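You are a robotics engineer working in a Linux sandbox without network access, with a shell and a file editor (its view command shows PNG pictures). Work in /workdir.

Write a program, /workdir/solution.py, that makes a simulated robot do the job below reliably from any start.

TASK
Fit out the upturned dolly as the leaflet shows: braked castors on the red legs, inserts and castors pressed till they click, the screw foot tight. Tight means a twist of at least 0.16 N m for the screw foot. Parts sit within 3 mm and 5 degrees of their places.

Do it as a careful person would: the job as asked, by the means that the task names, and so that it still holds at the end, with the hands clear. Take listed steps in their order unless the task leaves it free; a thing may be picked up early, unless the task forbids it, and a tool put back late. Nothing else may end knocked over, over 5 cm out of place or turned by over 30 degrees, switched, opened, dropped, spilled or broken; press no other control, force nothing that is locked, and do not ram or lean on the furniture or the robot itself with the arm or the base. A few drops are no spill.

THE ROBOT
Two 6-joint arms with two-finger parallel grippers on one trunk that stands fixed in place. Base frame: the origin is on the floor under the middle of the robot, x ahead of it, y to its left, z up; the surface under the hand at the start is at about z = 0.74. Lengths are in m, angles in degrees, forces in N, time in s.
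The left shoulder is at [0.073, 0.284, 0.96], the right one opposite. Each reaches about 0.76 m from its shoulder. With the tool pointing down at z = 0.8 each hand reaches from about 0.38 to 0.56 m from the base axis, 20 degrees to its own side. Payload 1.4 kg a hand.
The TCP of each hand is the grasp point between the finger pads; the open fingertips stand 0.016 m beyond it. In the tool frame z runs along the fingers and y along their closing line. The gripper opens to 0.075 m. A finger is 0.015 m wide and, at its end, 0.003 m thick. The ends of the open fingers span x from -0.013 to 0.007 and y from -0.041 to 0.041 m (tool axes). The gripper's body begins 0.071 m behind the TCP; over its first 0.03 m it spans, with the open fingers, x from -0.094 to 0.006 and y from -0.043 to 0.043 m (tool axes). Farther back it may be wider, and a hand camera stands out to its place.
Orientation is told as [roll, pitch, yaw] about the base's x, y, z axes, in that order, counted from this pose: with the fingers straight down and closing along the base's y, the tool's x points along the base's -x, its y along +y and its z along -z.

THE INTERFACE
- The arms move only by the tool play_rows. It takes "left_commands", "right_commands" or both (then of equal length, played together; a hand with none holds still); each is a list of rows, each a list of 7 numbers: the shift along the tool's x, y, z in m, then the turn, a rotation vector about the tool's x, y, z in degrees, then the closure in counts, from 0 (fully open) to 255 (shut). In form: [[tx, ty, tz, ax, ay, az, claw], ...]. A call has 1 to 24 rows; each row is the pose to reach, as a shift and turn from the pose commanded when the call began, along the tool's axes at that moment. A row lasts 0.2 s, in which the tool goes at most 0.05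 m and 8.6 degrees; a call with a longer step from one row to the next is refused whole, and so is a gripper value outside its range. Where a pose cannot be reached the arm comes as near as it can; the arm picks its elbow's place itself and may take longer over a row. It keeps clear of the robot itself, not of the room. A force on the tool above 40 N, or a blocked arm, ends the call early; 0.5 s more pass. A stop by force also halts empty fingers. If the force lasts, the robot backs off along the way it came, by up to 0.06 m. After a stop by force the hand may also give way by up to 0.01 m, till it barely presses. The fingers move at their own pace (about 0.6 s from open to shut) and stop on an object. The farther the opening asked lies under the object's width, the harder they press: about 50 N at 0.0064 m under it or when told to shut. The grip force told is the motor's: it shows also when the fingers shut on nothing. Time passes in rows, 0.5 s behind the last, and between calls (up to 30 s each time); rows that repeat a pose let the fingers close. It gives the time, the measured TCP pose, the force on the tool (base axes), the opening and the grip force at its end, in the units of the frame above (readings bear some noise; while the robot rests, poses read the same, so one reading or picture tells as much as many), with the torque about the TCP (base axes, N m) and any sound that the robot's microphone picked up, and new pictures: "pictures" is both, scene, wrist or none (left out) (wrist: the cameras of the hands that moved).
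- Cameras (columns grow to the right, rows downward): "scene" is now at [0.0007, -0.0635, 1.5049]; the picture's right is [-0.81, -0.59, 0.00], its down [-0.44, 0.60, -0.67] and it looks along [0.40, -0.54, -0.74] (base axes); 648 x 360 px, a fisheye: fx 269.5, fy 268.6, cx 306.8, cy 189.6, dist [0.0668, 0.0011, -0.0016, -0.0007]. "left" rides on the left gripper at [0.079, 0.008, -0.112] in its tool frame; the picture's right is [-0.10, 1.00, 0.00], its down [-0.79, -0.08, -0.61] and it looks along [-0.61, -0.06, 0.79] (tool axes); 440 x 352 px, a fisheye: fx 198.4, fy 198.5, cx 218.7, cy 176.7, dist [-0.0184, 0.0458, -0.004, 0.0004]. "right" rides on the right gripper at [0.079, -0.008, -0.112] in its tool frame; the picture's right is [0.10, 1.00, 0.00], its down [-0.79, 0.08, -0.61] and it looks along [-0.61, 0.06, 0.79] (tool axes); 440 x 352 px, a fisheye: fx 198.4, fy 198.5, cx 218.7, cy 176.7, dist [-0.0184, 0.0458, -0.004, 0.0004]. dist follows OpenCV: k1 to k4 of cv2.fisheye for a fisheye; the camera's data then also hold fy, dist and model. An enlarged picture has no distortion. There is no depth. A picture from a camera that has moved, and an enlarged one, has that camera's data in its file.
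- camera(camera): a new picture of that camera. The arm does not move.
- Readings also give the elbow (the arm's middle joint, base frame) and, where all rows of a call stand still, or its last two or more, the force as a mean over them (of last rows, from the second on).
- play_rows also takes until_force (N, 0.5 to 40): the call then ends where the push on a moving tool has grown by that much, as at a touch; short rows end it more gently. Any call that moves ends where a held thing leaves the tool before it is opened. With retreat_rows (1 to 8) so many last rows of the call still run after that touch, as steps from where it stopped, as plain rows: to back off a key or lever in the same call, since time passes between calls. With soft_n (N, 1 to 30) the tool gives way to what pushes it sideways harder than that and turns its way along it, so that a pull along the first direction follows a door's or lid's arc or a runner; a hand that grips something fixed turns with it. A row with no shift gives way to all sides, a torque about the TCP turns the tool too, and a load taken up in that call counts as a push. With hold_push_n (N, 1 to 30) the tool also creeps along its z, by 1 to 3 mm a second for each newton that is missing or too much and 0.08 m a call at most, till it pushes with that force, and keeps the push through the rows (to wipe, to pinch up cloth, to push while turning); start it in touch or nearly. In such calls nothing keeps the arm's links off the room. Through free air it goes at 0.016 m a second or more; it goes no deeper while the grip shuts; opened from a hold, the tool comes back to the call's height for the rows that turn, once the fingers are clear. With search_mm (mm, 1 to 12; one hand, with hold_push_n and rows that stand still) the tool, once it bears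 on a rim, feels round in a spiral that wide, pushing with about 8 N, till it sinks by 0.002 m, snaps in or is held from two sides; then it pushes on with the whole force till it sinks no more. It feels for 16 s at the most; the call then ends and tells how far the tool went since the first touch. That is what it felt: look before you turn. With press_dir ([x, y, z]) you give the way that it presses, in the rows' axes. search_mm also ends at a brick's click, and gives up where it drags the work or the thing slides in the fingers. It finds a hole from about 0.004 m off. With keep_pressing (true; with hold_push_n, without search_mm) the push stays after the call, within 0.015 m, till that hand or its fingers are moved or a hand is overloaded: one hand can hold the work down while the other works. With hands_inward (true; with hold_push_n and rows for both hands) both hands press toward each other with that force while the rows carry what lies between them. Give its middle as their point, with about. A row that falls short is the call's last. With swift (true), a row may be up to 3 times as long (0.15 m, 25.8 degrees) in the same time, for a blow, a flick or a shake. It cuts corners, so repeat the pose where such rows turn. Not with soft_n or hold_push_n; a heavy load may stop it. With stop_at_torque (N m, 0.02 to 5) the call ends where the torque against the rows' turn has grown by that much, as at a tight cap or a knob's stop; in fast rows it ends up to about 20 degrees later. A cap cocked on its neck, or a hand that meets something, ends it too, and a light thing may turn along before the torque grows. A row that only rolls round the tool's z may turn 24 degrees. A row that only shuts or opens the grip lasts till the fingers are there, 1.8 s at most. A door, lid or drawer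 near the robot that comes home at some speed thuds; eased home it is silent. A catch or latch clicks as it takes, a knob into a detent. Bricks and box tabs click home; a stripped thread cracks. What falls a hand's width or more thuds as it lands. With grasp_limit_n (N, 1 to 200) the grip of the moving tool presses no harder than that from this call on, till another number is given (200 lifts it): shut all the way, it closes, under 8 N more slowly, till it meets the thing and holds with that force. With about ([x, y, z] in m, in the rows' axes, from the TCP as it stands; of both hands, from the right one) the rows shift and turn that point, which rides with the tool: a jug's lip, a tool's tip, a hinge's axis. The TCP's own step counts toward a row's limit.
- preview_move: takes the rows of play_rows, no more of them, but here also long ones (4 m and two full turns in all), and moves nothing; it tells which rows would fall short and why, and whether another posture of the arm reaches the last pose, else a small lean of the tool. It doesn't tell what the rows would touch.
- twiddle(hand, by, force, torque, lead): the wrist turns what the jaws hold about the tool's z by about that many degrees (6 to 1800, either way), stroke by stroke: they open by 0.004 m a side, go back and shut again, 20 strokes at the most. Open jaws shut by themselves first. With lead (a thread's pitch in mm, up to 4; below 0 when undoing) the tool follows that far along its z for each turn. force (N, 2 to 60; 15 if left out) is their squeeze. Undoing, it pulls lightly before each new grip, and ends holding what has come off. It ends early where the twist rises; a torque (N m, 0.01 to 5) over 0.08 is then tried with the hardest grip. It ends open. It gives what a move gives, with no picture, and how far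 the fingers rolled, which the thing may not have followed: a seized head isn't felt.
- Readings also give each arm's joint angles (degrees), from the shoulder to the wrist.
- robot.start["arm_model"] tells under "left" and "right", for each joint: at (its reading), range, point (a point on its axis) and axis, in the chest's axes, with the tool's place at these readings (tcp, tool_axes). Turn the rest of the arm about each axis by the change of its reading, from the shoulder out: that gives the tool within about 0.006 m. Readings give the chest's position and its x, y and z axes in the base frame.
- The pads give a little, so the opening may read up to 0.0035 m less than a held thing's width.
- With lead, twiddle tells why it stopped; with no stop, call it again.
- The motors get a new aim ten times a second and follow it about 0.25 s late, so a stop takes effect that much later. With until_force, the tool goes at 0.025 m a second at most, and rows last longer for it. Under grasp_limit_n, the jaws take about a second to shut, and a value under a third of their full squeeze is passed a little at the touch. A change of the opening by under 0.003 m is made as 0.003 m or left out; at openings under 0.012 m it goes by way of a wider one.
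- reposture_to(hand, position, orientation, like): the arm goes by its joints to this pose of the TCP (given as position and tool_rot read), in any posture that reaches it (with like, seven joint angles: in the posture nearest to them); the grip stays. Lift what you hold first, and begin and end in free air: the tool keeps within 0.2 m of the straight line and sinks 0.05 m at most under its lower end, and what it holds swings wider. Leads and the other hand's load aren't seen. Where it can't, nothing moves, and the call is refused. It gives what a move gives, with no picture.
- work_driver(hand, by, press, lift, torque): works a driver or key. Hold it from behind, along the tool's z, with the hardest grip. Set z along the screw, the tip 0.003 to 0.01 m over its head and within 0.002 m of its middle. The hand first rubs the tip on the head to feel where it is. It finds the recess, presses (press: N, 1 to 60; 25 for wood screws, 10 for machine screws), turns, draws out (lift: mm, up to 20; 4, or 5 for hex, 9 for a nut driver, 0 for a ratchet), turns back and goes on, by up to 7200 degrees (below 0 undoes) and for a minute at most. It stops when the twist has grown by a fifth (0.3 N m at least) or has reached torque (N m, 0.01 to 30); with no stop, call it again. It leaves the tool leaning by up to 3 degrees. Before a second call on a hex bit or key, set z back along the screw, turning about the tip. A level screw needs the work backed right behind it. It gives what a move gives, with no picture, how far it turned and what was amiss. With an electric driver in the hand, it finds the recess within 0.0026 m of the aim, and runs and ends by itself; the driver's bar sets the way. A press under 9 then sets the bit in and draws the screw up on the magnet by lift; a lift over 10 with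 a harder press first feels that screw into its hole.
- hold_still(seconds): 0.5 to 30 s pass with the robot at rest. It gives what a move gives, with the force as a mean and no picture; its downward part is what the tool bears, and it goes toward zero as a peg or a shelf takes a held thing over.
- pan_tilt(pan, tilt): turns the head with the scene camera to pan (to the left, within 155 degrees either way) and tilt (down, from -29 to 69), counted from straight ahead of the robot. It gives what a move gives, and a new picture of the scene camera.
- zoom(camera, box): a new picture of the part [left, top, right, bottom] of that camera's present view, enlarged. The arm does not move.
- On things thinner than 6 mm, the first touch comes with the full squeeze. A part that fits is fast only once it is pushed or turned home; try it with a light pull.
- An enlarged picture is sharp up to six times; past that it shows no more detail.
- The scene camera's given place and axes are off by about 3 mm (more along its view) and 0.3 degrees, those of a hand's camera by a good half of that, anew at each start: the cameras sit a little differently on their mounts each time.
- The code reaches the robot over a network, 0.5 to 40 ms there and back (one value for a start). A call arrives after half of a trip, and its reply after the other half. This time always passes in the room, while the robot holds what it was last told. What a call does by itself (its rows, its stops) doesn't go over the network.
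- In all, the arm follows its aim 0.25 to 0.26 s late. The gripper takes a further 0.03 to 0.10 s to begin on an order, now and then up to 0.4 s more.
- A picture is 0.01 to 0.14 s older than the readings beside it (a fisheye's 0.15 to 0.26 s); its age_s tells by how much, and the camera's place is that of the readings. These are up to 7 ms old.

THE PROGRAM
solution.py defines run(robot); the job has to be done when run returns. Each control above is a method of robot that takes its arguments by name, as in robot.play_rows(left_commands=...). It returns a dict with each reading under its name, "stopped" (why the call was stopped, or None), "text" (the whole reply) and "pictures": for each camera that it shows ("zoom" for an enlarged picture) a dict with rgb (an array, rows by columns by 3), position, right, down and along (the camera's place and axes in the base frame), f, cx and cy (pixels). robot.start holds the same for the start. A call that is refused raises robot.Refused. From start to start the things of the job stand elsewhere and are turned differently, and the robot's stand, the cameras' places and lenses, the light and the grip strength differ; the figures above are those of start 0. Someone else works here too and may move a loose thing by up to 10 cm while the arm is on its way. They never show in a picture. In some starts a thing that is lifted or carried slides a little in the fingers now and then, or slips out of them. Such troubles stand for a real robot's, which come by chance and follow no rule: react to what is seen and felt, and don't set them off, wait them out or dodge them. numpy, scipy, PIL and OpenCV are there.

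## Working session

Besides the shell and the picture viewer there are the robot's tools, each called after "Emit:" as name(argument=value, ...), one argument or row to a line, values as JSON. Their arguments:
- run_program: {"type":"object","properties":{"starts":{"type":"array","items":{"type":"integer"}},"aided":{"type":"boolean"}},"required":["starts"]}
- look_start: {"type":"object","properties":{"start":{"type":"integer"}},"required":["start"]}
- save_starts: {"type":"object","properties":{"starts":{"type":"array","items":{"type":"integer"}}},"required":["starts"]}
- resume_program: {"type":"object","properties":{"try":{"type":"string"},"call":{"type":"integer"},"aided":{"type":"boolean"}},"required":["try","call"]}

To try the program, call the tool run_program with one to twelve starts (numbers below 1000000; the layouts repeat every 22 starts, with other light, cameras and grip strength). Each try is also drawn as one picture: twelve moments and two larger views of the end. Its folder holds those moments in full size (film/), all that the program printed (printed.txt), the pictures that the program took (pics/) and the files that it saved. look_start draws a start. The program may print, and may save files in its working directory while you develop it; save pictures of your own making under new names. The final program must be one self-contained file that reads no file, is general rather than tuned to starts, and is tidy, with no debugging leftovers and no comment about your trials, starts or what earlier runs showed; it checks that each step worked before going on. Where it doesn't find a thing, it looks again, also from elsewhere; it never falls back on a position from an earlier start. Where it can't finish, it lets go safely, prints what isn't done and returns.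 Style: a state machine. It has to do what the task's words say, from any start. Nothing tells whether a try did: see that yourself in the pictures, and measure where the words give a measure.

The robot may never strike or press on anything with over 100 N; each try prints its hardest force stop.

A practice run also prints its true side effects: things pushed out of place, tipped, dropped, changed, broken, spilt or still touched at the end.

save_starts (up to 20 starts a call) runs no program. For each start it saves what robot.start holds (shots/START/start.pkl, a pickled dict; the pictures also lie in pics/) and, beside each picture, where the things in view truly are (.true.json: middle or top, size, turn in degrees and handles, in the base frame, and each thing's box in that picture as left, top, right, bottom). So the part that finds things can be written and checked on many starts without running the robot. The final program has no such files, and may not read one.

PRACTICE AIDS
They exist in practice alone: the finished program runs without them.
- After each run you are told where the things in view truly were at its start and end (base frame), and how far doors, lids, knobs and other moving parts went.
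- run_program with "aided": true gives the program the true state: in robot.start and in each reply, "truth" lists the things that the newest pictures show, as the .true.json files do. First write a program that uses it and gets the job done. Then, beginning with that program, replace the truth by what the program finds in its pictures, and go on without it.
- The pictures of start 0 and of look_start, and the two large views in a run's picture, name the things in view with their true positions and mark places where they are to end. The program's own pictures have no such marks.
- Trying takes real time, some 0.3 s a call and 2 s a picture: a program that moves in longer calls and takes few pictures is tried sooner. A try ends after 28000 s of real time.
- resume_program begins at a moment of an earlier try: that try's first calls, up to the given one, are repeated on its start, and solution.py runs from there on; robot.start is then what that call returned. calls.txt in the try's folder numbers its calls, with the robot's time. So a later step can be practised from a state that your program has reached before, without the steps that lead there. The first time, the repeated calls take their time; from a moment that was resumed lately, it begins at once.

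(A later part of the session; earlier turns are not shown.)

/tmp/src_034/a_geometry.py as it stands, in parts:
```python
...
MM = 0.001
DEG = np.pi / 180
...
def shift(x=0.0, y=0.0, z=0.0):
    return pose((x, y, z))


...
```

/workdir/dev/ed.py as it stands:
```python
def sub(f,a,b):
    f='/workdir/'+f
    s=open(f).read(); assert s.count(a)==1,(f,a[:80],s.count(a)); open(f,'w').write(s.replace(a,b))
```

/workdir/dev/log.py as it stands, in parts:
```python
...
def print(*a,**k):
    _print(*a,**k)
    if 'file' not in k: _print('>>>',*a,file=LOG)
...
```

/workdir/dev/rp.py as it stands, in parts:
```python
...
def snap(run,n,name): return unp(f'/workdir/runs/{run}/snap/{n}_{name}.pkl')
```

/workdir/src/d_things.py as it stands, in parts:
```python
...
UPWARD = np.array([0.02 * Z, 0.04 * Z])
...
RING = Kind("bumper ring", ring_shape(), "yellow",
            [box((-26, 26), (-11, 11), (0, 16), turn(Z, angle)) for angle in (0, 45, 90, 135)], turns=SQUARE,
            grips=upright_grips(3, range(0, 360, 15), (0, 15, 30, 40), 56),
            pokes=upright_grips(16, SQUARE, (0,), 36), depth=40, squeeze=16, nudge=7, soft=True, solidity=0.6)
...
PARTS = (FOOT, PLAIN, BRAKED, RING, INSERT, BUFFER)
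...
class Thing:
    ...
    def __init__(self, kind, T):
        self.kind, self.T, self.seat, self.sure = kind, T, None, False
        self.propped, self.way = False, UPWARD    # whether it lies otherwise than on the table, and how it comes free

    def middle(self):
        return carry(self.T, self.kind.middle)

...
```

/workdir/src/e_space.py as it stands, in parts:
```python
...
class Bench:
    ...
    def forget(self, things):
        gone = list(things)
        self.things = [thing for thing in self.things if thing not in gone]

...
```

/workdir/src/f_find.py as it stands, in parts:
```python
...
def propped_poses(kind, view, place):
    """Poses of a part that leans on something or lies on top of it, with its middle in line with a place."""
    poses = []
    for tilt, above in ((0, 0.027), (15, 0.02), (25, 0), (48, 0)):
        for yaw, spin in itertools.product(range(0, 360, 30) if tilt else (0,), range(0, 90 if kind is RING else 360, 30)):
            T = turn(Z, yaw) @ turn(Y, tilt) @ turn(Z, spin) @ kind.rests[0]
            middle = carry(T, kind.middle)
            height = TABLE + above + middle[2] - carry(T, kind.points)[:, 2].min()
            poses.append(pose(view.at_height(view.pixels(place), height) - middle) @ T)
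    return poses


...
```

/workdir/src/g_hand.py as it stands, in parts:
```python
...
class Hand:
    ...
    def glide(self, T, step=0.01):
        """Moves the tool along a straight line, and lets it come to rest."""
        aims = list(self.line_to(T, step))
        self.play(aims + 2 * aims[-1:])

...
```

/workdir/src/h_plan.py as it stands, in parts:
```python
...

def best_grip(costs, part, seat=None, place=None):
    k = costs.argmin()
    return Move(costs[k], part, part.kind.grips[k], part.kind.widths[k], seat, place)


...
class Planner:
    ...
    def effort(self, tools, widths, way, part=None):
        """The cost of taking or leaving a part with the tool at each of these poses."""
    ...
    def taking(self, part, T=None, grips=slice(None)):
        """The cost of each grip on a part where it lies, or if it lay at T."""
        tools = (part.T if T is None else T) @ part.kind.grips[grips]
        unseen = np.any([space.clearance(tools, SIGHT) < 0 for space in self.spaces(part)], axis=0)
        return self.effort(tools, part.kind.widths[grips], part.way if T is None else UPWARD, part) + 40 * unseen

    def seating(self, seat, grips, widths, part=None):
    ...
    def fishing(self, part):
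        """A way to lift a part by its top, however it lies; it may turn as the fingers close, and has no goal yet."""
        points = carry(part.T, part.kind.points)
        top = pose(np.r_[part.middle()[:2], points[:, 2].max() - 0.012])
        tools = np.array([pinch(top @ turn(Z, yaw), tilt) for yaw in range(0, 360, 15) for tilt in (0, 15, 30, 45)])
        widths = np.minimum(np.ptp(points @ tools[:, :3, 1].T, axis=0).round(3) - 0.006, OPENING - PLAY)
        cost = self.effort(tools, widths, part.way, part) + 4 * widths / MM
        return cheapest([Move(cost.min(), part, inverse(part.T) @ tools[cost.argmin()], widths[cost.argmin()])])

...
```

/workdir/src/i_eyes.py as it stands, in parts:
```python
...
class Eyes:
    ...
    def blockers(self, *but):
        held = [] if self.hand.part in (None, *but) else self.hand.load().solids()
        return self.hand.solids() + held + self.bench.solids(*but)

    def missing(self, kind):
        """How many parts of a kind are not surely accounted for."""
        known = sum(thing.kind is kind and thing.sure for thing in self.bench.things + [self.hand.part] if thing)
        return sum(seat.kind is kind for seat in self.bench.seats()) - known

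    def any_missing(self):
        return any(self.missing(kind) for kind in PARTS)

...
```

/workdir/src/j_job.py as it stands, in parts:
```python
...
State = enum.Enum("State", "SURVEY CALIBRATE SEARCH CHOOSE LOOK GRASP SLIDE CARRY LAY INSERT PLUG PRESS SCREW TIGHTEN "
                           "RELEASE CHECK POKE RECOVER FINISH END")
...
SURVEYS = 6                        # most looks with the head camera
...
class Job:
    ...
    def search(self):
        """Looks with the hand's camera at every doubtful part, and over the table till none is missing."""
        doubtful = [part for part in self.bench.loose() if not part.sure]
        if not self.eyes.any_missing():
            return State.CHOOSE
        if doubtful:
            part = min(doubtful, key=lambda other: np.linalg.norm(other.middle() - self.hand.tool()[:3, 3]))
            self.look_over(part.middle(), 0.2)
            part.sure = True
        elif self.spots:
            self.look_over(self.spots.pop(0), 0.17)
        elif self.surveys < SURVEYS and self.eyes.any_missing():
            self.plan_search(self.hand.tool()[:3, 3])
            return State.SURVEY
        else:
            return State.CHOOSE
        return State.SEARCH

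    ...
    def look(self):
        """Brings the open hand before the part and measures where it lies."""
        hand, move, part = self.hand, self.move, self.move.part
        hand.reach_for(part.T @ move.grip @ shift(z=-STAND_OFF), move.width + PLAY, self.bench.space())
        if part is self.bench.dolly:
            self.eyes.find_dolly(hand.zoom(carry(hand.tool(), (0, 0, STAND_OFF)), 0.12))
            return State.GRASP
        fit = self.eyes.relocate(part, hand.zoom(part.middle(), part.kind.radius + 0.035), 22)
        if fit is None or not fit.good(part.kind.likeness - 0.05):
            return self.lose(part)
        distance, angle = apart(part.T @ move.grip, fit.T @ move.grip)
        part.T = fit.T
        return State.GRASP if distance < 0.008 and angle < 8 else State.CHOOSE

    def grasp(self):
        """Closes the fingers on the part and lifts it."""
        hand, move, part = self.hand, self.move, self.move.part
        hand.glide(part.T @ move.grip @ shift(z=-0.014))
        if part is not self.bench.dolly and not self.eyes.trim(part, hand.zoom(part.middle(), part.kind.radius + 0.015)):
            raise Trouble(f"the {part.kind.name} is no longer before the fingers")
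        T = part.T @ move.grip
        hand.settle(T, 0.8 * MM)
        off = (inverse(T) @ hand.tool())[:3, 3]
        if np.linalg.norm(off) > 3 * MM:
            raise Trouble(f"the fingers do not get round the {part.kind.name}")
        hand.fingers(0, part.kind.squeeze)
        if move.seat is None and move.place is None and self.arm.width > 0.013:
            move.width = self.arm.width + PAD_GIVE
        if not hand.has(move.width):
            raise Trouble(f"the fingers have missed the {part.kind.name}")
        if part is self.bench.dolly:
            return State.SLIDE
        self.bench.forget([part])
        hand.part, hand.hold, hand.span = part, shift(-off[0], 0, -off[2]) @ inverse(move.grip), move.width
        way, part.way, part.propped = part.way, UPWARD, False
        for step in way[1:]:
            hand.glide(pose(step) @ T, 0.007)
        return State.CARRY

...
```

```bash
cd /workdir; sed -n 241,470p src/j_job.py; cat dev/log.py
```

```text
        """Sets the part down on the table."""
        hand = self.hand
        T = self.move.place @ inverse(hand.hold)
        hand.glide(shift(z=0.006) @ T)
        hand.creep(line_between(shift(z=0.006) @ T, shift(z=-0.002) @ T, 0.0015))
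        part = hand.load()
        part.T = pose((part.T[:3, 3] - self.move.place[:3, 3]) * (1, 1, 0)) @ self.move.place
        self.bench.things.append(part)
        hand.let_go(self.move.width + PLAY)
        return State.CHOOSE if part.kind.rests and askew(part.kind, part.T) < 1 else self.lose(part)

    # ------------------------------------------------------------ fitting

    def gap(self):
        """How far the held part still is from home, along its seat's axis."""
        return (inverse(self.move.place) @ self.hand.load().T)[2, 3]

    def ease_in(self, place, goal, stride):
        """Leads the held part along its seat's axis to a gap of goal, stride by stride; where it sticks, pushes harder
        and waggles the push. Tells whether it has gone well in."""
        hand, kind, force = self.hand, self.hand.part.kind, 0.0
        self.arm.clicked = False
        while self.gap() > goal + 0.003 and force <= kind.nudge:
            gap = self.gap()
            ahead = max(gap - stride, goal)
            poses = np.array([along(place, np.interp(k, (-1, 2), (gap, ahead))) for k in range(len(WAGGLE))])
            hand.creep(poses @ inverse(hand.hold), poses[:, :3, 3], force * WAGGLE @ place[:3, :3].T)
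            gone = (gap - self.gap()) / (gap - ahead)
            force = force + kind.nudge / 4 if gone < 0.35 else force / 2 if gone > 1.2 else force
        return self.gap() < 0.6 * kind.depth

    def insert(self):
        """Leads a part down into its seat; after misses it is tried a little to one side."""
        hand, kind = self.hand, self.hand.part.kind
        aside = turn(Z, 135 * self.misses) @ shift(0.0015) @ turn(Z, -135 * self.misses) if self.misses > 1 else I
        place = self.move.place @ aside
        hand.settle(along(place, kind.depth + 0.004) @ inverse(hand.hold), 0.6 * MM)
        if not self.ease_in(place, THREAD - 0.001 if kind is FOOT else 0, 0.007):
            return self.draw_back(place)
        if kind is FOOT:
            self.strokes = 0
            self.hand_over(self.gap())
            return State.RELEASE if lean(hand.tool()) > 8 else State.SCREW
        return State.PRESS

    def plug(self):
        """Feels for the table with the buffer, which sets its height, and pushes it into the rail."""
        hand, move, tool = self.hand, self.move, inverse(self.hand.hold)
        hand.glide(shift(z=0.003) @ along(move.place, BUFFER.depth + 0.007) @ tool)
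        move.place = self.seat_as_seen(hand.zoom(along(move.place, -0.02)[:3, 3], 0.08))
        before = along(move.place, BUFFER.depth + 0.006)
        hand.creep(np.array([before @ tool] * 4), before[:3, 3], -3.5 * Z)
        height = np.clip(hand.load().T[2, 3] - before[2, 3], -0.002, 0.002)
        aside = np.cross(Z, before[:3, 2]) * (0, 0, 1.3, -1.3)[self.misses % 4] * MM
        move.place = pose(aside + Z * height) @ move.place
        hand.settle(shift(z=0.001) @ along(move.place, BUFFER.depth + 0.004) @ tool, 0.7 * MM)
        return State.PRESS if self.ease_in(move.place, 0, 0.0045) else self.draw_back(move.place)

    def draw_back(self, place):
        tool = inverse(self.hand.hold)
        self.hand.creep(line_between(along(place, self.gap()) @ tool, along(place, self.hand.part.kind.depth + 0.009) @ tool, 0.003))
        self.misses += 1
        return State.CARRY

    def push_home(self, tool):
        """Pushes along the seat's axis with the tool at a pose: lightly, or harder and harder till it clicks."""
        seat, place = self.move.seat, self.move.place
        for force in PRESS_FORCES if seat.kind.clicks else (seat.kind.nudge,):
            if not self.arm.clicked:
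                self.hand.creep(np.array([tool] * 4), place[:3, 3], -force * place[:3, 2])
        seat.fast |= self.arm.clicked

    def press(self):
        self.push_home(self.move.place @ inverse(self.hand.hold))
        self.hand_over(self.gap())
        return State.RELEASE

    def hand_over(self, gap):
        """Counts the held part as one on the dolly from now on."""
        part, seat = self.hand.part, self.move.seat
        part.T = self.bench.dolly.T @ along(seat.T, gap if part.kind is FOOT or gap > 0.003 else 0)
        part.seat, seat.part, self.hand.part, self.pokes = seat, part, None, 0
        self.bench.things.append(part)

    def release(self):
        self.hand.let_go(self.move.width + PLAY)
        return State.CHECK

    def knob_grips(self, start, end, step):
        """Poses of the tool on the foot's knob as it is screwed in from one yaw of the hand to another."""
        place = self.move.part.T[:3, 3]
        return np.array([pose(place + Z * PITCH * min(yaw - start, 0) / 360) @ turn(Z, yaw) @ FOOT.grips[0]
                         for yaw in np.linspace(start, end, int(abs(end - start) / step) + 2)[1:]])

    def hand_yaw(self):
        bearing = np.arctan2(*(self.move.part.T[:3, 3] - self.arm.base[:3, 3])[1::-1]) / DEG
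        return bearing + wrap(heading(self.hand.tool() @ pose(axes=FLIPPED)) - bearing), bearing

    def screw(self):
        """One stroke with a grip so light that the fingers slip once the foot bears; then a look at its height."""
        hand, seat, foot = self.hand, self.move.seat, self.move.part
        yaw, bearing = self.hand_yaw()
        if not hand.has(FOOT.widths[0]):
            hand.play(hand.joints(self.knob_grips(yaw, bearing + 100, 7.8)) + hand.bias)
            hand.fingers(0, 12)
            yaw = bearing + 100
        hand.creep(self.knob_grips(yaw, bearing - 100, 7), foot.T[:3, 3], -2 * Z)
        twist, before = self.arm.twist, (inverse(self.bench.dolly.T @ seat.T) @ foot.T)[2, 3]
        hand.fingers(FOOT.widths[0] + PLAY)
        T = self.eyes.seated(seat, hand.zoom(carry(foot.T, Z * 0.02), 0.07))
        self.strokes += 1
        if T is None or self.strokes > 20:
            raise Trouble("the foot does not screw in")
        foot.T = self.bench.dolly.T @ along(seat.T, T[2, 3])
        bears = T[2, 3] < 0.9 * MM and (twist > 0.13 or before - T[2, 3] < 0.35 * MM)
        return State.TIGHTEN if bears else State.SCREW

    def tighten(self):
        """Turns on with a firm grip, a degree at a time, till the twist is high enough."""
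        hand = self.hand
        yaw, bearing = self.hand_yaw()
        hand.play(hand.joints(self.knob_grips(yaw, bearing, 7.8)) + hand.bias)
        hand.settle(self.knob_grips(bearing, bearing, 1)[0], 0.8 * MM)
        hand.fingers(0, 32)
        for T in self.knob_grips(bearing, bearing - 16, 1):
            hand.creep(np.array([T, T]))
            if self.arm.twist > TIGHT:
                self.move.seat.fast = True
                return State.RELEASE
        hand.fingers(FOOT.widths[0] + PLAY)
        return State.SCREW

    # ------------------------------------------------------------ checking and mending

    def check(self):
        """Looks whether the part sits where it should, and whether it has clicked or is tight."""
        hand, seat = self.hand, self.move.seat
        part, kind = seat.part, seat.kind
        for look in range(3):
            if look or kind is BUFFER or np.linalg.norm(hand.tool()[:3, 3] - part.middle()) > 0.12:
                hand.travel(self.eyes.viewpoint_for(part), self.bench.space())
            T = self.eyes.seated(seat, hand.zoom(part.middle(), 0.08))
            if T is not None and not (seat.fast and np.linalg.norm(T[:3, 3]) > 4 * MM):
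                break
        if T is None:
            seat.fast = False
            seat.part, seat.done = None, False
            return self.lose(part)
        part.T = self.bench.dolly.T @ seat.T @ T
        gap, angle = max(T[2, 3], 0), apart(I, T @ turn(Z, -heading(T)))[1]
        distance = np.linalg.norm((*T[:2, 3], gap))
        if kind.clicks or kind is FOOT:
            seat.done = seat.fast and distance < 4 * MM
        else:
            seat.done = distance < (2.2 + 0.3 * self.pokes) * MM and angle < 4.5
        if seat.done:
            self.rounds = 0
            return State.CHOOSE
        if kind is FOOT and angle < 8:
            hand.reach_for(along(self.knob_grips(0, 0, 1)[0], -STAND_OFF), FOOT.widths[0] + PLAY, self.bench.space())
            hand.glide(self.knob_grips(0, 0, 1)[0])
            self.move.width, self.strokes = FOOT.widths[0], 0
            return State.SCREW
        if self.pokes < 3 and angle < 10 and gap < kind.depth + (0.001 if kind is BUFFER else -0.002):
            return State.POKE
        seat.part = part.seat = None
        part.propped, part.way = True, way_out(kind, self.bench.dolly.T @ seat.T, gap)
        return State.CHOOSE

    def poke(self):
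        """Pushes a part that is not quite home with the fingertips."""
        hand, self.pokes = self.hand, self.pokes + 1
        move = Planner(hand, self.bench).poking(self.move.seat)
        if move is None:
            raise Trouble(f"no room to push the {self.move.seat.kind.name} home")
        self.move, self.arm.clicked = move, False
        gap, way = max((inverse(move.place) @ move.part.T)[2, 3], 0), way_out(move.part.kind, move.place)
        hand.reach_for(pose(way[2]) @ move.place @ move.grip, move.width, self.bench.space())
        hand.glide(pose(way[1]) @ move.place @ move.grip)
        hand.settle(along(move.place, gap + 0.004) @ move.grip, 0.8 * MM)
        hand.creep(line_between(along(move.place, gap + 0.004) @ move.grip, move.place @ move.grip, 0.0015))
        self.push_home(move.place @ move.grip)
        move.part.T = move.place
        hand.creep(np.array([move.place @ move.grip] * 2))
        for step in way[1:]:
            hand.glide(pose(step) @ move.place @ move.grip)
        return State.CHECK

    def recover(self):
        """After a mishap: goes on with a part that is still held, or else frees the hand and looks anew."""
        hand = self.hand
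        self.arm.note(self.robot.hold_still(seconds=1.0))
        hand.relax()
        move = self.move
        if hand.part is not None and hand.has(hand.span):
            if move.seat and move.place is not None and apart(move.place, hand.load().T)[0] < move.seat.kind.depth + 0.003:
                hand.glide(along(move.place, move.seat.kind.depth + 0.007) @ inverse(hand.hold), 0.004)
            hand.rise(self.bench.space())
            return State.CARRY
        if hand.part is not None and self.misses and move.seat:
            self.hand_over(move.seat.kind.depth / 2)
        dropped, hand.part = hand.part and hand.load(), None
        hand.fingers(self.arm.width + PLAY)
        hand.rise(self.bench.space())
        if dropped:
            return self.lose(dropped)
        return State.SURVEY if self.home is None else State.CHOOSE

    def finish(self):
        """Lets go of whatever is still held, takes the hand clear and tells what is not done."""
        hand = self.hand
        try:
            if hand.part is not None:
                move = Planner(hand, self.bench).onward(Move(0, hand.part, None, hand.span))
                if move is not None:
                    self.move = move
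                    hand.travel(pose(UPWARD[-1]) @ move.place @ inverse(hand.hold), self.bench.space())
                    self.lay()
            hand.rise(self.bench.space())
            hand.travel(hand_pose(*PARKING[0]), self.bench.space())
        except (Trouble, self.robot.Refused) as trouble:
            print(f"finish: {trouble}")
        undone = [f"{seat.kind.name} at the {seat.where}" for seat in self.bench.seats() if not seat.done]
        print("Not done: " + ", ".join(undone) if undone else "The dolly is fitted out.")
        return State.END


def run(robot):
    Job(robot).run()


# ---- development log
import os, pickle, time, traceback
from PIL import Image
np.set_printoptions(precision=2, suppress=True, linewidth=170)
U6=np.r_[[1e3]*3,[1/DEG]*3]
LOG=open('log.txt','w',buffering=1)
def log(*a): print(*a,file=LOG)
_KNOWN=('time','position','tool_rot','ft_force','ft_torque','width','finger_force','joint angles','elbow','joints allow','chest','head pan','mean force')
class _Robot:
    def __init__(s,r): s.r=r; s.start=r.start; s.Refused=r.Refused; s.n=0; s.p=0
    def __getattr__(s,name):
        f=getattr(s.r,name)
        def call(**k):
            s.n+=1; r=f(**k); s.p+=name=='zoom'; extra=[l for l in r.get('text','').split('\n') if l and not any(w in l.split(':')[0] for w in _KNOWN)]
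            if extra and name not in('zoom','camera'): log('   !',s.n,name,extra)
            return r
        return call
def _wrap(cls,name,after):
    old=getattr(cls,name)
    def new(s,*a,**k):
        pre=(s.hand.hold, s.model.dolly(), s.hand.tool(), getattr(a[0],'T',None) if a else None, s.model.tool(s.hand.arm.q)) if cls is Eyes else None
        if cls is Eyes and name!='find_parts': _snap(s,name,a)
        try: r=old(s,*a,**k)
        except Exception as e:
            after(s,e,a,pre); raise
        after(s,r,a,pre); return r
    setattr(cls,name,new)
_fits=[]
SET=open('settle.txt','w',buffering=1)
_shaken=shaken
_play=Hand.play
def _hplay(s,aims,**k):
    r=_play(s,aims,**k)
    if len(aims)>=6 and np.allclose(aims[-2]-aims[-1],.6*TREMOR): _print(s.robot.n,*np.r_[aims[-1]-s.bias,s.bias,s.arm.q-aims[-1],s.arm.force].round(2),file=SET)
    return r
Hand.play=_hplay
_zoom=Hand.zoom
def _hzoom(s,*a):
    v=_zoom(s,*a); v.n=s.robot.p; return v
Hand.zoom=_hzoom
os.makedirs('snap',exist_ok=True)
def _snap(s,name,a):
    if any(isinstance(x,View) and not hasattr(x,'n') for x in a): return
    _module(); j=s.hand.job; j.arm.reply={k:v for k,v in j.arm.reply.items() if k!='pictures'}
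    try:
        with open('snap/%d_%s.pkl'%(s.hand.robot.p,name),'wb') as f: _P(f).dump((j,a))
    except Exception as e: log('snap failed',repr(e))
_fs=fit_shape
def fit_shape(*a,**k):
    f=_fs(*a,**k); _fits.append(f); return f
def _best():
    f=max(_fits,key=lambda f:f.share*min(f.found,60),default=None); n=len(_fits); _fits.clear(); return 'none' if f is None else '%d/%.2f x%d'%(f.found,f.share,n)
def _pic(s): return '#%d'%s.hand.robot.p
_wrap(Eyes,'find_dolly',lambda s,r,a,p: log('   dolly',_pic(s),_best(),r if isinstance(r,Exception) else (to_step(inverse(p[1])@s.model.dolly())*U6)[[0,1,5]],'' if isinstance(r,Exception) else 'local %s'%(((r@inverse(s.model.dolly())@s.hand.tool())[:3,3]-s.hand.tool()[:3,3])*1e3)))
_wrap(Eyes,'find_load',lambda s,r,a,p: log('   load',_pic(s),_best(),r or '',(s.hand.hold[:3,3]-p[0][:3,3])*1e3,to_step(s.hand.hold@inverse(p[0]))[3:]/DEG,'w %.1f'%(s.hand.arm.width*1e3)))
_wrap(Eyes,'seated',lambda s,r,a,p: log('   seated',_pic(s),a[0].kind.name,_best(),to_step(r)*U6 if isinstance(r,np.ndarray) else r,'fast' if a[0].fast else ''))
_wrap(Eyes,'relocate',lambda s,r,a,p: log('   reloc',_pic(s),a[0].kind.name,a[0].middle()[:2].round(2),_best(),np.r_[(carry(r.T,a[0].kind.middle)-a[0].middle())*1e3,apart(r.T,a[0].T)[1]].round(1) if isinstance(r,Fit) else r) if s.hand.state is not State.SEARCH or not (isinstance(r,Fit) and r.good(a[0].kind.likeness)) else _best())
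_wrap(Eyes,'trim',lambda s,r,a,p: log('   trim',_pic(s),_best(),r,(a[0].T[:3,3]-p[3][:3,3])@p[2][:3,:3]*1e3))
_wrap(Eyes,'find_parts',lambda s,r,a,p: (_best(),log('   parts',_pic(s),'missing',[s.missing(k) for k in PARTS])))
_wrap(Hand,'settle',lambda s,r,a,p: log('   settle',(inverse(a[0])@s.tool())[:3,3]*1e3))
_creep=Hand.creep
def creep(s,poses,point=None,force=0):
    r=_creep(s,poses,point,force)
    if s.state in(State.INSERT,State.PLUG,State.PRESS,State.POKE,State.TIGHTEN) and s.job.move.place is not None:
        m=s.job.move; T=s.tool()@(s.hold if s.part else inverse(m.grip) if s.state is State.POKE else s.hold)
        d=T[:3,3]-m.place[:3,3]; ax=m.place[:3,2]; side=unit(np.cross(Z,ax)) if abs(ax[2])<.5 else X
        if s.state is State.TIGHTEN: log('      twist %.2f'%s.arm.twist)
        else: log('      F %.1f gap %.1f side %.1f up %.1f'%(np.linalg.norm(np.atleast_2d(force)[-1]),d@ax*1e3,d@side*1e3,d@np.cross(ax,side)*1e3),s.arm.force)
    return r
Hand.creep=creep
_step=Job.step
def _logged(s,state):
    s.hand.state=state; m=s.move; t0=time.process_time()
    log('%s t=%.0f call=%d'%(state.name,s.arm.reply['time'],s.robot.n), '%s -> %s cost %.0f lean %.0f'%(m.part.kind.name+str(m.part.middle()[:2].round(2)),m.seat.where if m.seat else 'FISH' if m.place is None else m.place[:2,3].round(2),m.cost,np.arccos(min(1,-(m.part.T@m.grip)[2,2]))/DEG) if state is State.LOOK else 'twist %.2f'%s.arm.twist if state in(State.RELEASE,State.SCREW,State.TIGHTEN) else '')
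    if state is State.CHOOSE: _save(s)
    return _step(s,state)
_KINDS={k.name:k for k in PARTS+(DOLLY,RACK,LEAFLET,TRUNK)}
class _P(pickle.Pickler):
    def persistent_id(s,o): return o.name if isinstance(o,Kind) else 'robot' if isinstance(o,_Robot) else ('S',o.name) if isinstance(o,State) else ('V',o.n,o.camera.tolist()) if isinstance(o,View) else None
class _U(pickle.Unpickler):
    def persistent_load(s,k): return s.robot if k=='robot' else State[k[1]] if isinstance(k,tuple) else _KINDS[k]
    def find_class(s,m,n): return globals()[n] if n in globals() and isinstance(globals()[n],type) and not m.startswith('numpy') else super().find_class(m,n)
def _module():
    import sys,types
    m=sys.modules.get(Job.__module__)
    if m is None or getattr(m,'Job',None) is not Job:
        m=types.ModuleType(Job.__module__); m.__dict__.update(globals()); sys.modules[Job.__module__]=m
def _save(s):
    _module()
    try:
        reply=s.arm.reply; s.arm.reply={k:v for k,v in reply.items() if k!='pictures'}
        lens={k:v for k,v in s.robot.start['pictures']['right'].items()}
        with open('job_%d.pkl'%s.robot.n,'wb') as f: _P(f).dump((s,lens))
    except Exception as e: log('save failed',repr(e))
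def _load(path,robot):
    with open(path,'rb') as f:
        u=_U(f); u.robot=robot; J,lens=u.load()
    robot.start=dict(robot.start,pictures={'right':lens}); return J
Job.step=_logged
_print=print
def print(*a,**k):
    _print(*a,**k)
    if 'file' not in k: _print('>>>',*a,file=LOG)
def run(robot):
    if robot.start['time']>1:
        J=_load(RESUME,_Robot(robot)); state=State.CHOOSE
        while state is not State.END: state=J.step(state)
        return
    J=Job(_Robot(robot))
    J.hand.job=J
    J.run()
RESUME=None
```

```bash
cd /workdir; cat dev/rp.py dev/ed.py dev/show.py dev/x_drop.py dev/x_k.py; ls runs | tail -12; grep -n "parts #" runs/039_start4/log.txt | tail -70 | awk '{printf "%s ", $3} END {print ""}'
```

```text
from dv import *
import io,os
_KINDS={k.name:k for k in PARTS+(DOLLY,RACK,LEAFLET,TRUNK)}
class Stub:
    Refused=Exception
class _U(pickle.Unpickler):
    def persistent_load(s,k): return s.robot if k=='robot' else _KINDS[k] if isinstance(k,str) else State[k[1]] if k[0]=='S' else View(load(zooms(s.run)[k[1]]),np.array(k[2]))
    def find_class(s,m,n): return globals()[n] if n in globals() and isinstance(globals()[n],type) and not m.startswith('numpy') else super().find_class(m,n)
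def unp(path):
    with open(path,'rb') as f:
        u=_U(f); u.run=path.split('/runs/')[1].split('/')[0]; u.robot=Stub(); u.robot.start={'pictures':{'right':load('/workdir/start0/pics/000_right')}}; return u.load()
def job(run,n): return unp(f'/workdir/runs/{run}/job_{n}.pkl')[0]
def jobs(run): return sorted(int(f.split('_')[-1][:-4]) for f in glob.glob(f'/workdir/runs/{run}/job_*.pkl'))
def clear(J,T,width,part=None):
    for t in J.bench.things+[J.bench.trunk]:
        if t is part: continue
        c=Space([t],table=False).clearance(T[None],hand_balls(width))[0]
        if c<.02: print('   ',t.kind.name,t.middle().round(3),'%.1f'%(c*1e3))
def view_of(run,n,J):
    p=load(zooms(run)[n]); v=View(p)
    if v.camera[2,3]>1.35: return v,[]
    st=load(f'/workdir/runs/{run}/pics/000_right') if glob.glob(f'/workdir/runs/{run}/pics/000_right*') else None
    mount=shift(.079,-.008,-.112)@pose(axes=J.arm.mount[:3,:3])
    q=joint_angles(inverse(J.arm.base)@v.camera@inverse(mount))
    return v.taken_from(J.hand.model.camera(q)),hand_solids(J.hand.model.tool(q),OPENING)
def snap(run,n,name): return unp(f'/workdir/runs/{run}/snap/{n}_{name}.pkl')
def sub(f,a,b):
    f='/workdir/'+f
    s=open(f).read(); assert s.count(a)==1,(f,a[:80],s.count(a)); open(f,'w').write(s.replace(a,b))
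import sys,os
from util import *
Zs=zooms(sys.argv[1]); ns=[int(a) for a in sys.argv[2:]]
if os.path.exists('/tmp/a.png'): os.remove('/tmp/a.png')
ims=[(255*(np.array(Image.open(Zs[n]).convert('RGB'))/255.)**.7).astype(np.uint8) for n in ns]
montage(ims,3 if len(ns)>4 or len(ns)==3 else 2,size=500 if len(ns)>4 or len(ns)==3 else 640,labels=ns)

# dev: one kind of part only; drop each once on its way
_dropped={}
_travel=Hand.travel
def _dtravel(s,goal,space):
    j=s.job
    if s.part is not None and j.move.seat is not None and j.move.seat not in _dropped and s.state is State.CARRY:
        _dropped[j.move.seat]=1
        corners=s.route(s.joints(goal),space); aims=[q for a,b in zip(corners,corners[1:]) for q in eased(a,b)]
        k=int(len(aims)*np.random.default_rng(len(_dropped)+int(s.arm.reply['time'])).uniform(.2,.95))+1
        s.play(aims[:k]); s.fingers(s.arm.width+.012); s.fingers(0.008)
        print('DROP',s.part.kind.name,s.load().middle())
        raise Trouble('dropped')
    return _travel(s,goal,space)
Hand.travel=_dtravel
_init=Job.__init__
def _dinit(s,robot):
    _init(s,robot)
    for seat in s.bench.seats(): seat.done=seat.kind is not ONLY
Job.__init__=_dinit
ONLY=RING
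036_start9
037_start18
038_start0
038_start1
038_start18
038_start2
038_start3
038_start9
039_start4
039_start5
039_start6
039_start7
#32 #33 #34 #35 #36 #37 #40 #40 #41 #42 #43 #44 #45 #46 #47 #48 #49 #52 #52 #53 #54 #55 #56 #57 #58 #59 #60 #61 #64 #64 #65 #66 #67 #68 #69 #70 #71 #72 #73 #76 #76 #77 #78 #79 #80 #81 #82 #83 #84 #85 #88 #89 #90 #91 #92 #93 #94 #95 #96 #97 #103 #104 #105 #106 #107 #108 #109 #110 #111 #112 
```

```bash
cd /workdir; grep -v "^   reloc\|^   dolly\|^      F\|settle" runs/039_start4/log.txt | sed -n 1,200p | cut -c1-150 | awk 'NR>25' | head -120; ls runs/039_start4/snap | tr '\n' ' ' | cut -c1-1500
```

```text
SEARCH t=162 call=49 
   parts #17 missing [0, 0, 0, 1, 0, 0]
SEARCH t=179 call=51 
   parts #18 missing [0, 0, 0, 1, 0, 0]
SEARCH t=201 call=53 
   parts #19 missing [0, 0, 0, 1, 0, 0]
SEARCH t=205 call=55 
   parts #20 missing [0, 0, 0, 1, 0, 0]
SEARCH t=209 call=57 
   parts #21 missing [0, 0, 0, 1, 0, 0]
SEARCH t=214 call=59 
   parts #22 missing [0, 0, 0, 1, 0, 0]
SEARCH t=225 call=61 
   parts #23 missing [0, 0, 0, 1, 0, 0]
SEARCH t=248 call=64 
   parts #24 missing [0, 0, 0, 1, 0, 0]
SEARCH t=255 call=66 
   parts #25 missing [0, 0, 0, 1, 0, 0]
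SEARCH t=260 call=68 
SURVEY t=260 call=68 
   parts #28 missing [0, 0, 0, 1, 0, 0]
   parts #28 missing [0, 0, 0, 1, 0, 0]
SEARCH t=271 call=74 
   parts #29 missing [0, 0, 0, 1, 0, 0]
SEARCH t=285 call=77 
   parts #30 missing [0, 0, 0, 1, 0, 0]
SEARCH t=291 call=79 
   parts #31 missing [0, 0, 0, 1, 0, 0]
SEARCH t=296 call=81 
   parts #32 missing [0, 0, 0, 1, 0, 0]
SEARCH t=303 call=83 
   parts #33 missing [0, 0, 0, 1, 0, 0]
SEARCH t=307 call=85 
   parts #34 missing [0, 0, 0, 1, 0, 0]
SEARCH t=311 call=87 
   parts #35 missing [0, 0, 0, 1, 0, 0]
SEARCH t=316 call=89 
   parts #36 missing [0, 0, 0, 1, 0, 0]
SEARCH t=338 call=91 
   parts #37 missing [0, 0, 0, 1, 0, 0]
SEARCH t=350 call=93 
SURVEY t=350 call=93 
   parts #40 missing [0, 0, 0, 1, 0, 0]
   parts #40 missing [0, 0, 0, 1, 0, 0]
SEARCH t=374 call=99 
   parts #41 missing [0, 0, 0, 1, 0, 0]
SEARCH t=390 call=102 
   parts #42 missing [0, 0, 0, 1, 0, 0]
SEARCH t=408 call=104 
   parts #43 missing [0, 0, 0, 1, 0, 0]
SEARCH t=431 call=106 
   parts #44 missing [0, 0, 0, 1, 0, 0]
SEARCH t=444 call=108 
   parts #45 missing [0, 0, 0, 1, 0, 0]
SEARCH t=447 call=110 
   parts #46 missing [0, 0, 0, 1, 0, 0]
SEARCH t=451 call=112 
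   parts #47 missing [0, 0, 0, 1, 0, 0]
SEARCH t=454 call=114 
   parts #48 missing [0, 0, 0, 1, 0, 0]
SEARCH t=461 call=116 
   parts #49 missing [0, 0, 0, 1, 0, 0]
SEARCH t=466 call=118 
SURVEY t=466 call=118 
   parts #52 missing [0, 0, 0, 1, 0, 0]
   parts #52 missing [0, 0, 0, 1, 0, 0]
SEARCH t=477 call=124 
   parts #53 missing [0, 0, 0, 1, 0, 0]
SEARCH t=491 call=127 
   parts #54 missing [0, 0, 0, 1, 0, 0]
SEARCH t=497 call=129 
   parts #55 missing [0, 0, 0, 1, 0, 0]
SEARCH t=501 call=131 
   parts #56 missing [0, 0, 0, 1, 0, 0]
SEARCH t=508 call=133 
   parts #57 missing [0, 0, 0, 1, 0, 0]
SEARCH t=512 call=135 
   parts #58 missing [0, 0, 0, 1, 0, 0]
SEARCH t=516 call=137 
   parts #59 missing [0, 0, 0, 1, 0, 0]
SEARCH t=521 call=139 
   parts #60 missing [0, 0, 0, 1, 0, 0]
SEARCH t=543 call=141 
   parts #61 missing [0, 0, 0, 1, 0, 0]
SEARCH t=554 call=143 
SURVEY t=554 call=143 
   parts #64 missing [0, 0, 0, 1, 0, 0]
   parts #64 missing [0, 0, 0, 1, 0, 0]
SEARCH t=578 call=149 
   parts #65 missing [0, 0, 0, 1, 0, 0]
SEARCH t=596 call=152 
   parts #66 missing [0, 0, 0, 1, 0, 0]
SEARCH t=613 call=154 
   parts #67 missing [0, 0, 0, 1, 0, 0]
SEARCH t=635 call=156 
   parts #68 missing [0, 0, 0, 1, 0, 0]
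SEARCH t=648 call=158 
   parts #69 missing [0, 0, 0, 1, 0, 0]
SEARCH t=651 call=160 
   parts #70 missing [0, 0, 0, 1, 0, 0]
SEARCH t=655 call=162 
   parts #71 missing [0, 0, 0, 1, 0, 0]
SEARCH t=658 call=164 
   parts #72 missing [0, 0, 0, 1, 0, 0]
SEARCH t=664 call=166 
   parts #73 missing [0, 0, 0, 1, 0, 0]
SEARCH t=670 call=168 
SURVEY t=670 call=168 
   parts #76 missing [0, 0, 0, 1, 0, 0]
   parts #76 missing [0, 0, 0, 1, 0, 0]
SEARCH t=681 call=174 
   parts #77 missing [0, 0, 0, 1, 0, 0]
SEARCH t=701 call=177 
   parts #78 missing [0, 0, 0, 1, 0, 0]
SEARCH t=706 call=179 
   parts #79 missing [0, 0, 0, 1, 0, 0]
SEARCH t=711 call=181 
   parts #80 missing [0, 0, 0, 1, 0, 0]
SEARCH t=718 call=183 
   parts #81 missing [0, 0, 0, 1, 0, 0]
100_find_load.pkl 101_relocate.pkl 102_trim.pkl 103_relocate.pkl 104_relocate.pkl 105_relocate.pkl 106_relocate.pkl 107_relocate.pkl 108_relocate.pkl 109_relocate.pkl 10_relocate.pkl 110_relocate.pkl 113_relocate.pkl 114_trim.pkl 115_find_load.pkl 116_relocate.pkl 117_trim.pkl 118_find_dolly.pkl 118_find_load.pkl 119_find_dolly.pkl 119_seated.pkl 11_relocate.pkl 12_relocate.pkl 13_relocate.pkl 14_relocate.pkl 15_trim.pkl 16_relocate.pkl 17_relocate.pkl 18_relocate.pkl 20_relocate.pkl 21_relocate.pkl 22_relocate.pkl 23_relocate.pkl 24_relocate.pkl 25_relocate.pkl 29_relocate.pkl 30_relocate.pkl 31_relocate.pkl 32_relocate.pkl 34_relocate.pkl 35_relocate.pkl 36_relocate.pkl 37_relocate.pkl 41_relocate.pkl 42_relocate.pkl 43_relocate.pkl 44_relocate.pkl 45_relocate.pkl 47_relocate.pkl 48_relocate.pkl 49_relocate.pkl 53_relocate.pkl 54_relocate.pkl 55_relocate.pkl 56_relocate.pkl 58_relocate.pkl 59_relocate.pkl 60_relocate.pkl 61_relocate.pkl 65_relocate.pkl 66_relocate.pkl 67_relocate.pkl 68_relocate.pkl 69_relocate.pkl 71_relocate.pkl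 72_relocate.pkl 73_relocate.pkl 77_relocate.pkl 78_relocate.pkl 79_relocate.pkl 80_relocate.pkl 82_relocate.pkl 83_relocate.pkl 84_relocate.pkl 85_relocate.pkl 86_relocate.pkl 87_trim.pkl 88_relocate.pkl 89_relocate.pkl 8_find_dolly.pkl 90_relocate.pkl 91_relocate.pkl 92_relocate.pkl 93_relocate.pkl 95_relocate.pkl 96_relocate.pkl 97_relocate.pkl 98_relocate.pkl 99_trim.pkl 9_relocate.pkl 
```

```bash
cd /workdir/dev; python show.py 039_start4 16 17 22 23 24 25; cat dv.py; cat r7.py | head -30
```

```text
import sys,glob,pickle,time
from util import *
for f in sorted(glob.glob('/workdir/src/[a-y]_*.py')):
    exec(compile(open(f).read(),f,'exec'),globals())
def overlay(view,items,blockers=(),scale=2,gamma=0.6,crop=None):
    im=(255*(view.rgb/255.)**gamma).astype(np.uint8)
    im=cv2.resize(im,None,fx=scale,fy=scale,interpolation=cv2.INTER_CUBIC)
    for shape,T in items:
        pts,pix,nrm,keys=shape.outline(T,view,blockers)
        if not len(pts): continue
        off,st=find_edges(view,pix,nrm,keys,3)
        for u,o,s in zip(pix,off,st):
            c=(0,255,0) if s>.3 and abs(o)<1 else (255,255,0) if s>.3 else (255,0,255)
            cv2.circle(im,tuple(np.int32(((u+.5)*scale-.5)*16)),16,c,-1,cv2.LINE_AA,4)
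    if crop: im=im[int(crop[1]*scale):int(crop[3]*scale),int(crop[0]*scale):int(crop[2]*scale)]
    return im
from scipy.spatial import cKDTree
def fit_dims(build,P,free,obs,reaches=(3,2,1.5,1,.7,.7),verbose=True,sig=5):
    """obs: list of dict(views,T,prior,blockers). Joint fit of dims and poses"""
    P=dict(P)
    for reach in reaches:
        s=build(P); alt=[build({**P,k:P[k]+0.05}) for k in free]
        H=np.eye(len(free))/sig**2; g=np.zeros(len(free)); n=0; ne=0
        for o in obs:
            f=fit_shape(s,o.get('T0',o['T']),o['views'],o['prior'],(reach,),o['blockers'],start=o['T']); o['T']=f.T; o['fit']=f
            Js=[];rs=[];ws=[]
            for v in o['views']:
                pts,pix,nrm,keys=s.outline(f.T,v,o['blockers'])
                if len(pts)<5: continue
                off,st,sl,sc=edge_system(s,f.T,v,o['blockers'],reach)
                cols=[]
                for a in alt:
                    p2,x2,n2,k2=a.outline(f.T,v,o['blockers'])
                    d,i=cKDTree(np.c_[p2,n2*.002]).query(np.c_[pts,nrm*.002])
                    c=dot(x2[i]-pix,nrm)/0.05; c[np.abs(c)>3*sc]=0; cols.append(c)
                noise=np.hypot(.3,.12*sc); width=np.maximum(.4*reach*sc,2*noise)
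                Js.append(np.c_[sl,np.array(cols).T]); rs.append(off); ws.append(st/(1+(off/width)**2)**2/(8*noise**2))
            if not Js: continue
            J=np.vstack(Js); r=np.concatenate(rs); w=np.concatenate(ws)
            A=J.T@(J*w[:,None]); b=J.T@(w*r); A[:6,:6]+=o['prior']; b[:6]+=o['prior']@to_step(inverse(f.T)@o.get('T0',f.T))
            K=np.linalg.solve(A[:6,:6],A[:6,6:]); H+=A[6:,6:]-A[6:,:6]@K; g+=b[6:]-K.T@b[:6]; n+=f.found; ne+=f.found/max(f.share,1e-6)
        d=np.linalg.solve(H,g)
        for k,x in zip(free,d): P[k]+=x
        if verbose: print(reach,'share %.2f'%(n/max(ne,1)),' '.join('%s=%.2f'%(k,P[k]) for k in free))
    print('sd',' '.join('%s=%.2f'%(k,x) for k,x in zip(free,np.sqrt(np.diag(np.linalg.inv(H))))))
    return P
def gripper0(T,w,grow=2*MM):
    out=[]
    for s in(-1,1):
        lv=[(16,-8,3),(-12,-34,8),(-60,-94,29),(-74,-94,29)]
        for a,b in ((0,2),(1,4)):
            out.append(Solid([(x*MM,s*(w/2+y*MM),z*MM) for z,x0,t in lv[a:b] for x in(x0,7.5) for y in(0,t)],grow=grow).moved(T))
    out.append(Solid(np.array(list(itertools.product((-94,7),(-48,48),(-98,-60))))*MM,grow=grow).moved(T))
    out.append(Solid(prism([(-.22,.031,.031),(-.09,.031,.031)])+(-.044,0,0),grow=grow).moved(T))
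    return out
def readT(r,side='right'):
    return pose(r[side+'_position'],Rotation.from_euler('xyz',r[side+'_tool_rot'],degrees=True).as_matrix()@np.diag([-1.,1,-1]))
from rp import *
import re
# re-run seated and find_load on all snapshots of a run batch, compare with the logs
U6=np.r_[[1e3]*3,[1/DEG]*3]
for f in sorted(glob.glob('/workdir/runs/%s*/log.txt'%sys.argv[1])):
    run=f.split('/')[-2]
    for l in open(f):
        m=re.match(r'   seated #(\d+) ([a-z ]+) (\S+) x(\d+) (.*)',l)
        if m and m[2]!='screw foot':
            try: J,(seat,v)=snap(run,int(m[1]),'seated')
            except Exception as e: continue
            T=J.eyes.seated(seat,v); s=None if T is None else to_step(T)*U6
            if s is None or np.linalg.norm(s[:3])>1.8 or np.linalg.norm(s[3:])>3.5: print(run,m[1],m[2],m[3],m[5],'NOW',None if s is None else s.round(1),flush=True)
```

View /tmp/a.png

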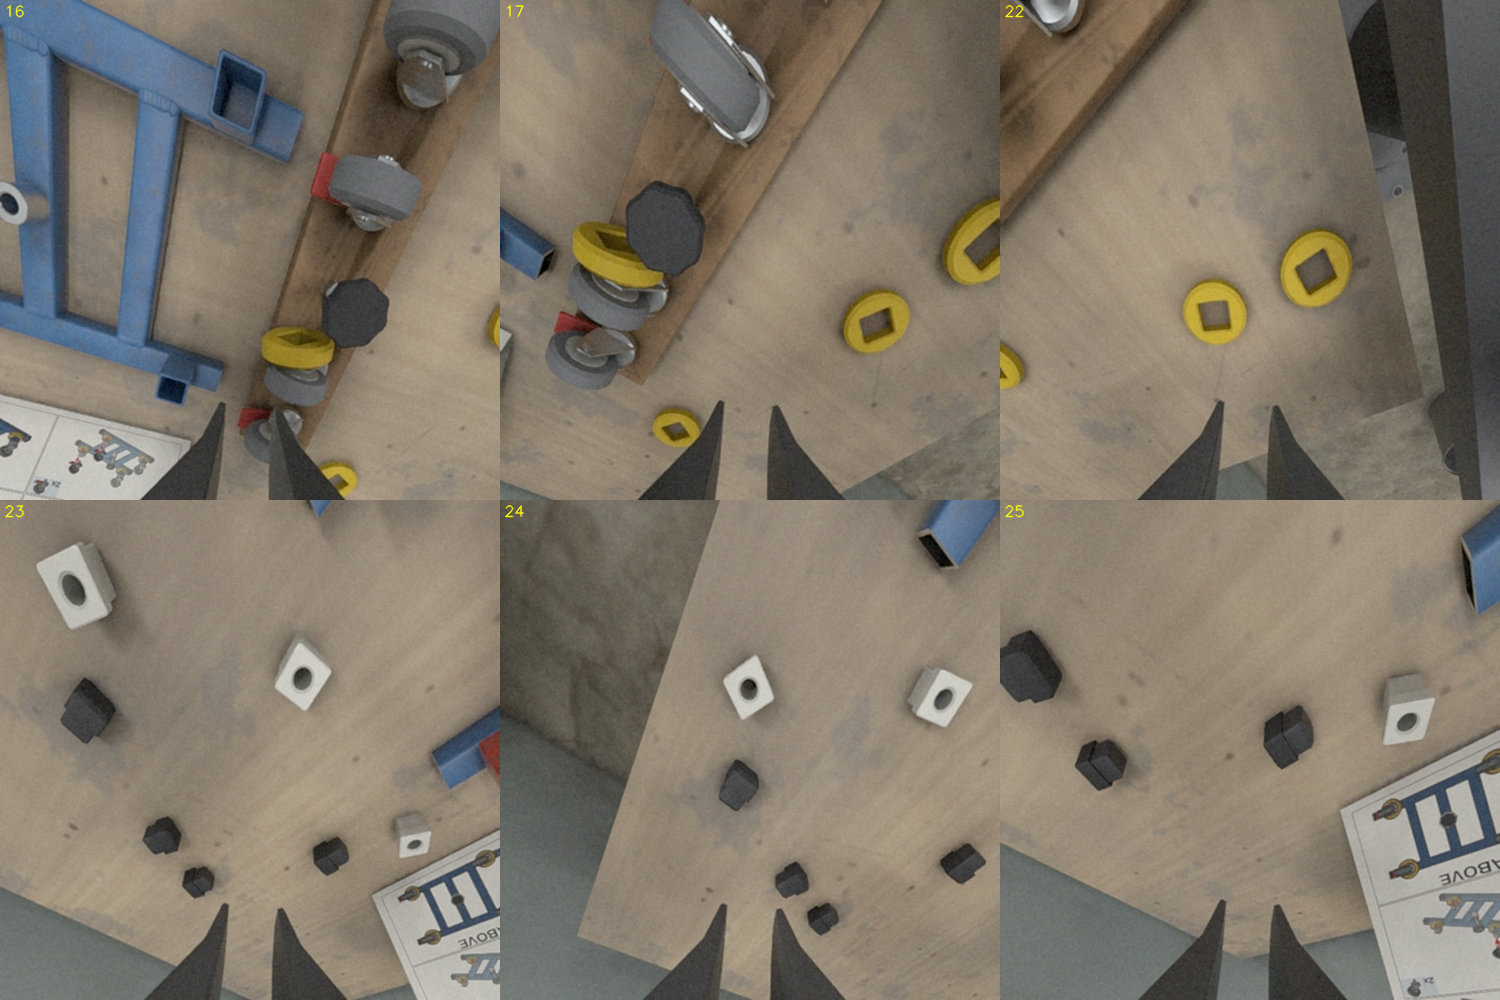

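```bash
cd /workdir/dev; cp -r ../src old/src_039; cat > e3.py <<'EOF'
from ed import sub
sub('src/d_things.py','''        self.propped, self.way = False, UPWARD    # whether it lies otherwise than on the table, and how it comes free
''','''        self.propped, self.way = False, UPWARD    # whether it lies otherwise than on the table, and how it comes free
        self.tries = []                           # closing lines of the grips that have not lifted it
''')
sub('src/h_plan.py','''        return self.effort(tools, part.kind.widths[grips], part.way if T is None else UPWARD, part) + 40 * unseen
''','''        way, failed = (part.way, repeats(part, tools)) if T is None else (UPWARD, 0)
        return self.effort(tools, part.kind.widths[grips], way, part) + 40 * unseen + 35 * failed
''')
sub('src/h_plan.py','''def best_grip(costs,''','''def repeats(part, tools):
    """How often a grip with much the same closing line as each of these has failed on the part."""
    return sum(np.abs(tools[:, :3, 1] @ line) > 0.85 for line in part.tries)


def best_grip(costs,''')
sub('src/h_plan.py','''part.way, part) + 4 * widths / MM
''','''part.way, part) + 4 * widths / MM + 35 * repeats(part, tools)
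''')
sub('src/j_job.py','''        hand.glide(part.T @ move.grip @ shift(z=-0.014))
''','''        part.tries.append((part.T @ move.grip)[:3, 1])
        part.sure = False
        hand.glide(part.T @ move.grip @ shift(z=-0.014))
''')
sub('src/j_job.py','''        if part is self.bench.dolly:
            return State.SLIDE
        self.bench.forget([part])
''','''        part.sure, part.tries = True, []
        if part is self.bench.dolly:
            return State.SLIDE
        self.bench.forget([part])
''')
sub('src/j_job.py','''        return State.SURVEY if self.home is None else State.CHOOSE

    def finish''','''        return State.SURVEY if self.home is None or self.astray else State.SEARCH

    def finish''')
sub('src/j_job.py','''        elif self.surveys < SURVEYS and self.eyes.any_missing():
            self.plan_search''','''        elif self.surveys < SURVEYS:
            self.eyes.upset.update(kind for kind in PARTS if self.eyes.missing(kind))
            self.plan_search''')
sub('src/i_eyes.py','''                    self.bench.forget([part])
''','''                    self.bench.forget([part])
                    self.upset.update([part.kind] if part.sure else [])
''')
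sub('src/f_find.py','''    for tilt, above in ((0, 0.027), (15, 0.02), (25, 0), (48, 0)):
        for yaw, spin in itertools.product(range(0, 360, 30) if tilt else (0,), range(0, 90 if kind is RING else 360, 30)):
''','''    leanings = [(0, 0.027), (15, 0.02), (25, 0), (48, 0)] + [(70, 0), (90, 0), (80, 0.03)] * (kind is RING)
    spins = range(0, 90 if kind is RING else 360, 30)
    for tilt, above in leanings:
        for yaw, spin in itertools.product(range(0, 360, 30) if tilt else (0,), spins):
''')
EOF
python e3.py; cat > e4.py <<'EOF'
from rp import *
run='039_start4'
for n in [int(a) for a in sys.argv[1:]]:
    J,a=snap(run,n,'relocate'); v=a[1]
    t=time.time(); f=search(RING,v,J.eyes.blockers(),J.eyes.missing(RING),True)
    print(n,J.eyes.missing(RING),[(x.middle().round(3),round(np.arccos(abs(x.T[2,2]))/DEG)) for x in f],'%.1f'%(time.time()-t))
EOF
python e4.py 16 17 18 20 29 30 31 103 104 105 106 107 108 109 110; tail -32 ../runs/039_start4/printed.txt | cut -c1-160 | head -5; ls ../runs/039_start4 | head -30
```

```text
16 1 [] 13.2
17 1 [] 25.9
18 1 [] 0.1
20 1 [] 0.1
29 1 [] 0.1
30 1 [] 0.1
31 1 [] 0.1
103 2 [(array([ 0.347, -0.484,  0.762]), 52)] 7.9
104 1 [] 12.5
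105 1 [] 10.4
106 1 [] 5.4
107 1 [] 3.5
108 1 [] 0.0
109 1 [] 0.0
110 1 [] 8.7
DROP bumper ring [ 0.37 -0.22  0.89]
carry: dropped
DROP bumper ring [ 0.49 -0.23  0.94]
carry: dropped
DROP bumper ring [ 0.34 -0.49  0.89]
calls.txt
film
film.png
job_193.pkl
job_230.pkl
job_246.pkl
job_283.pkl
job_30.pkl
job_301.pkl
job_331.pkl
log.txt
pics
printed.txt
settle.txt
snap
solution.py
```

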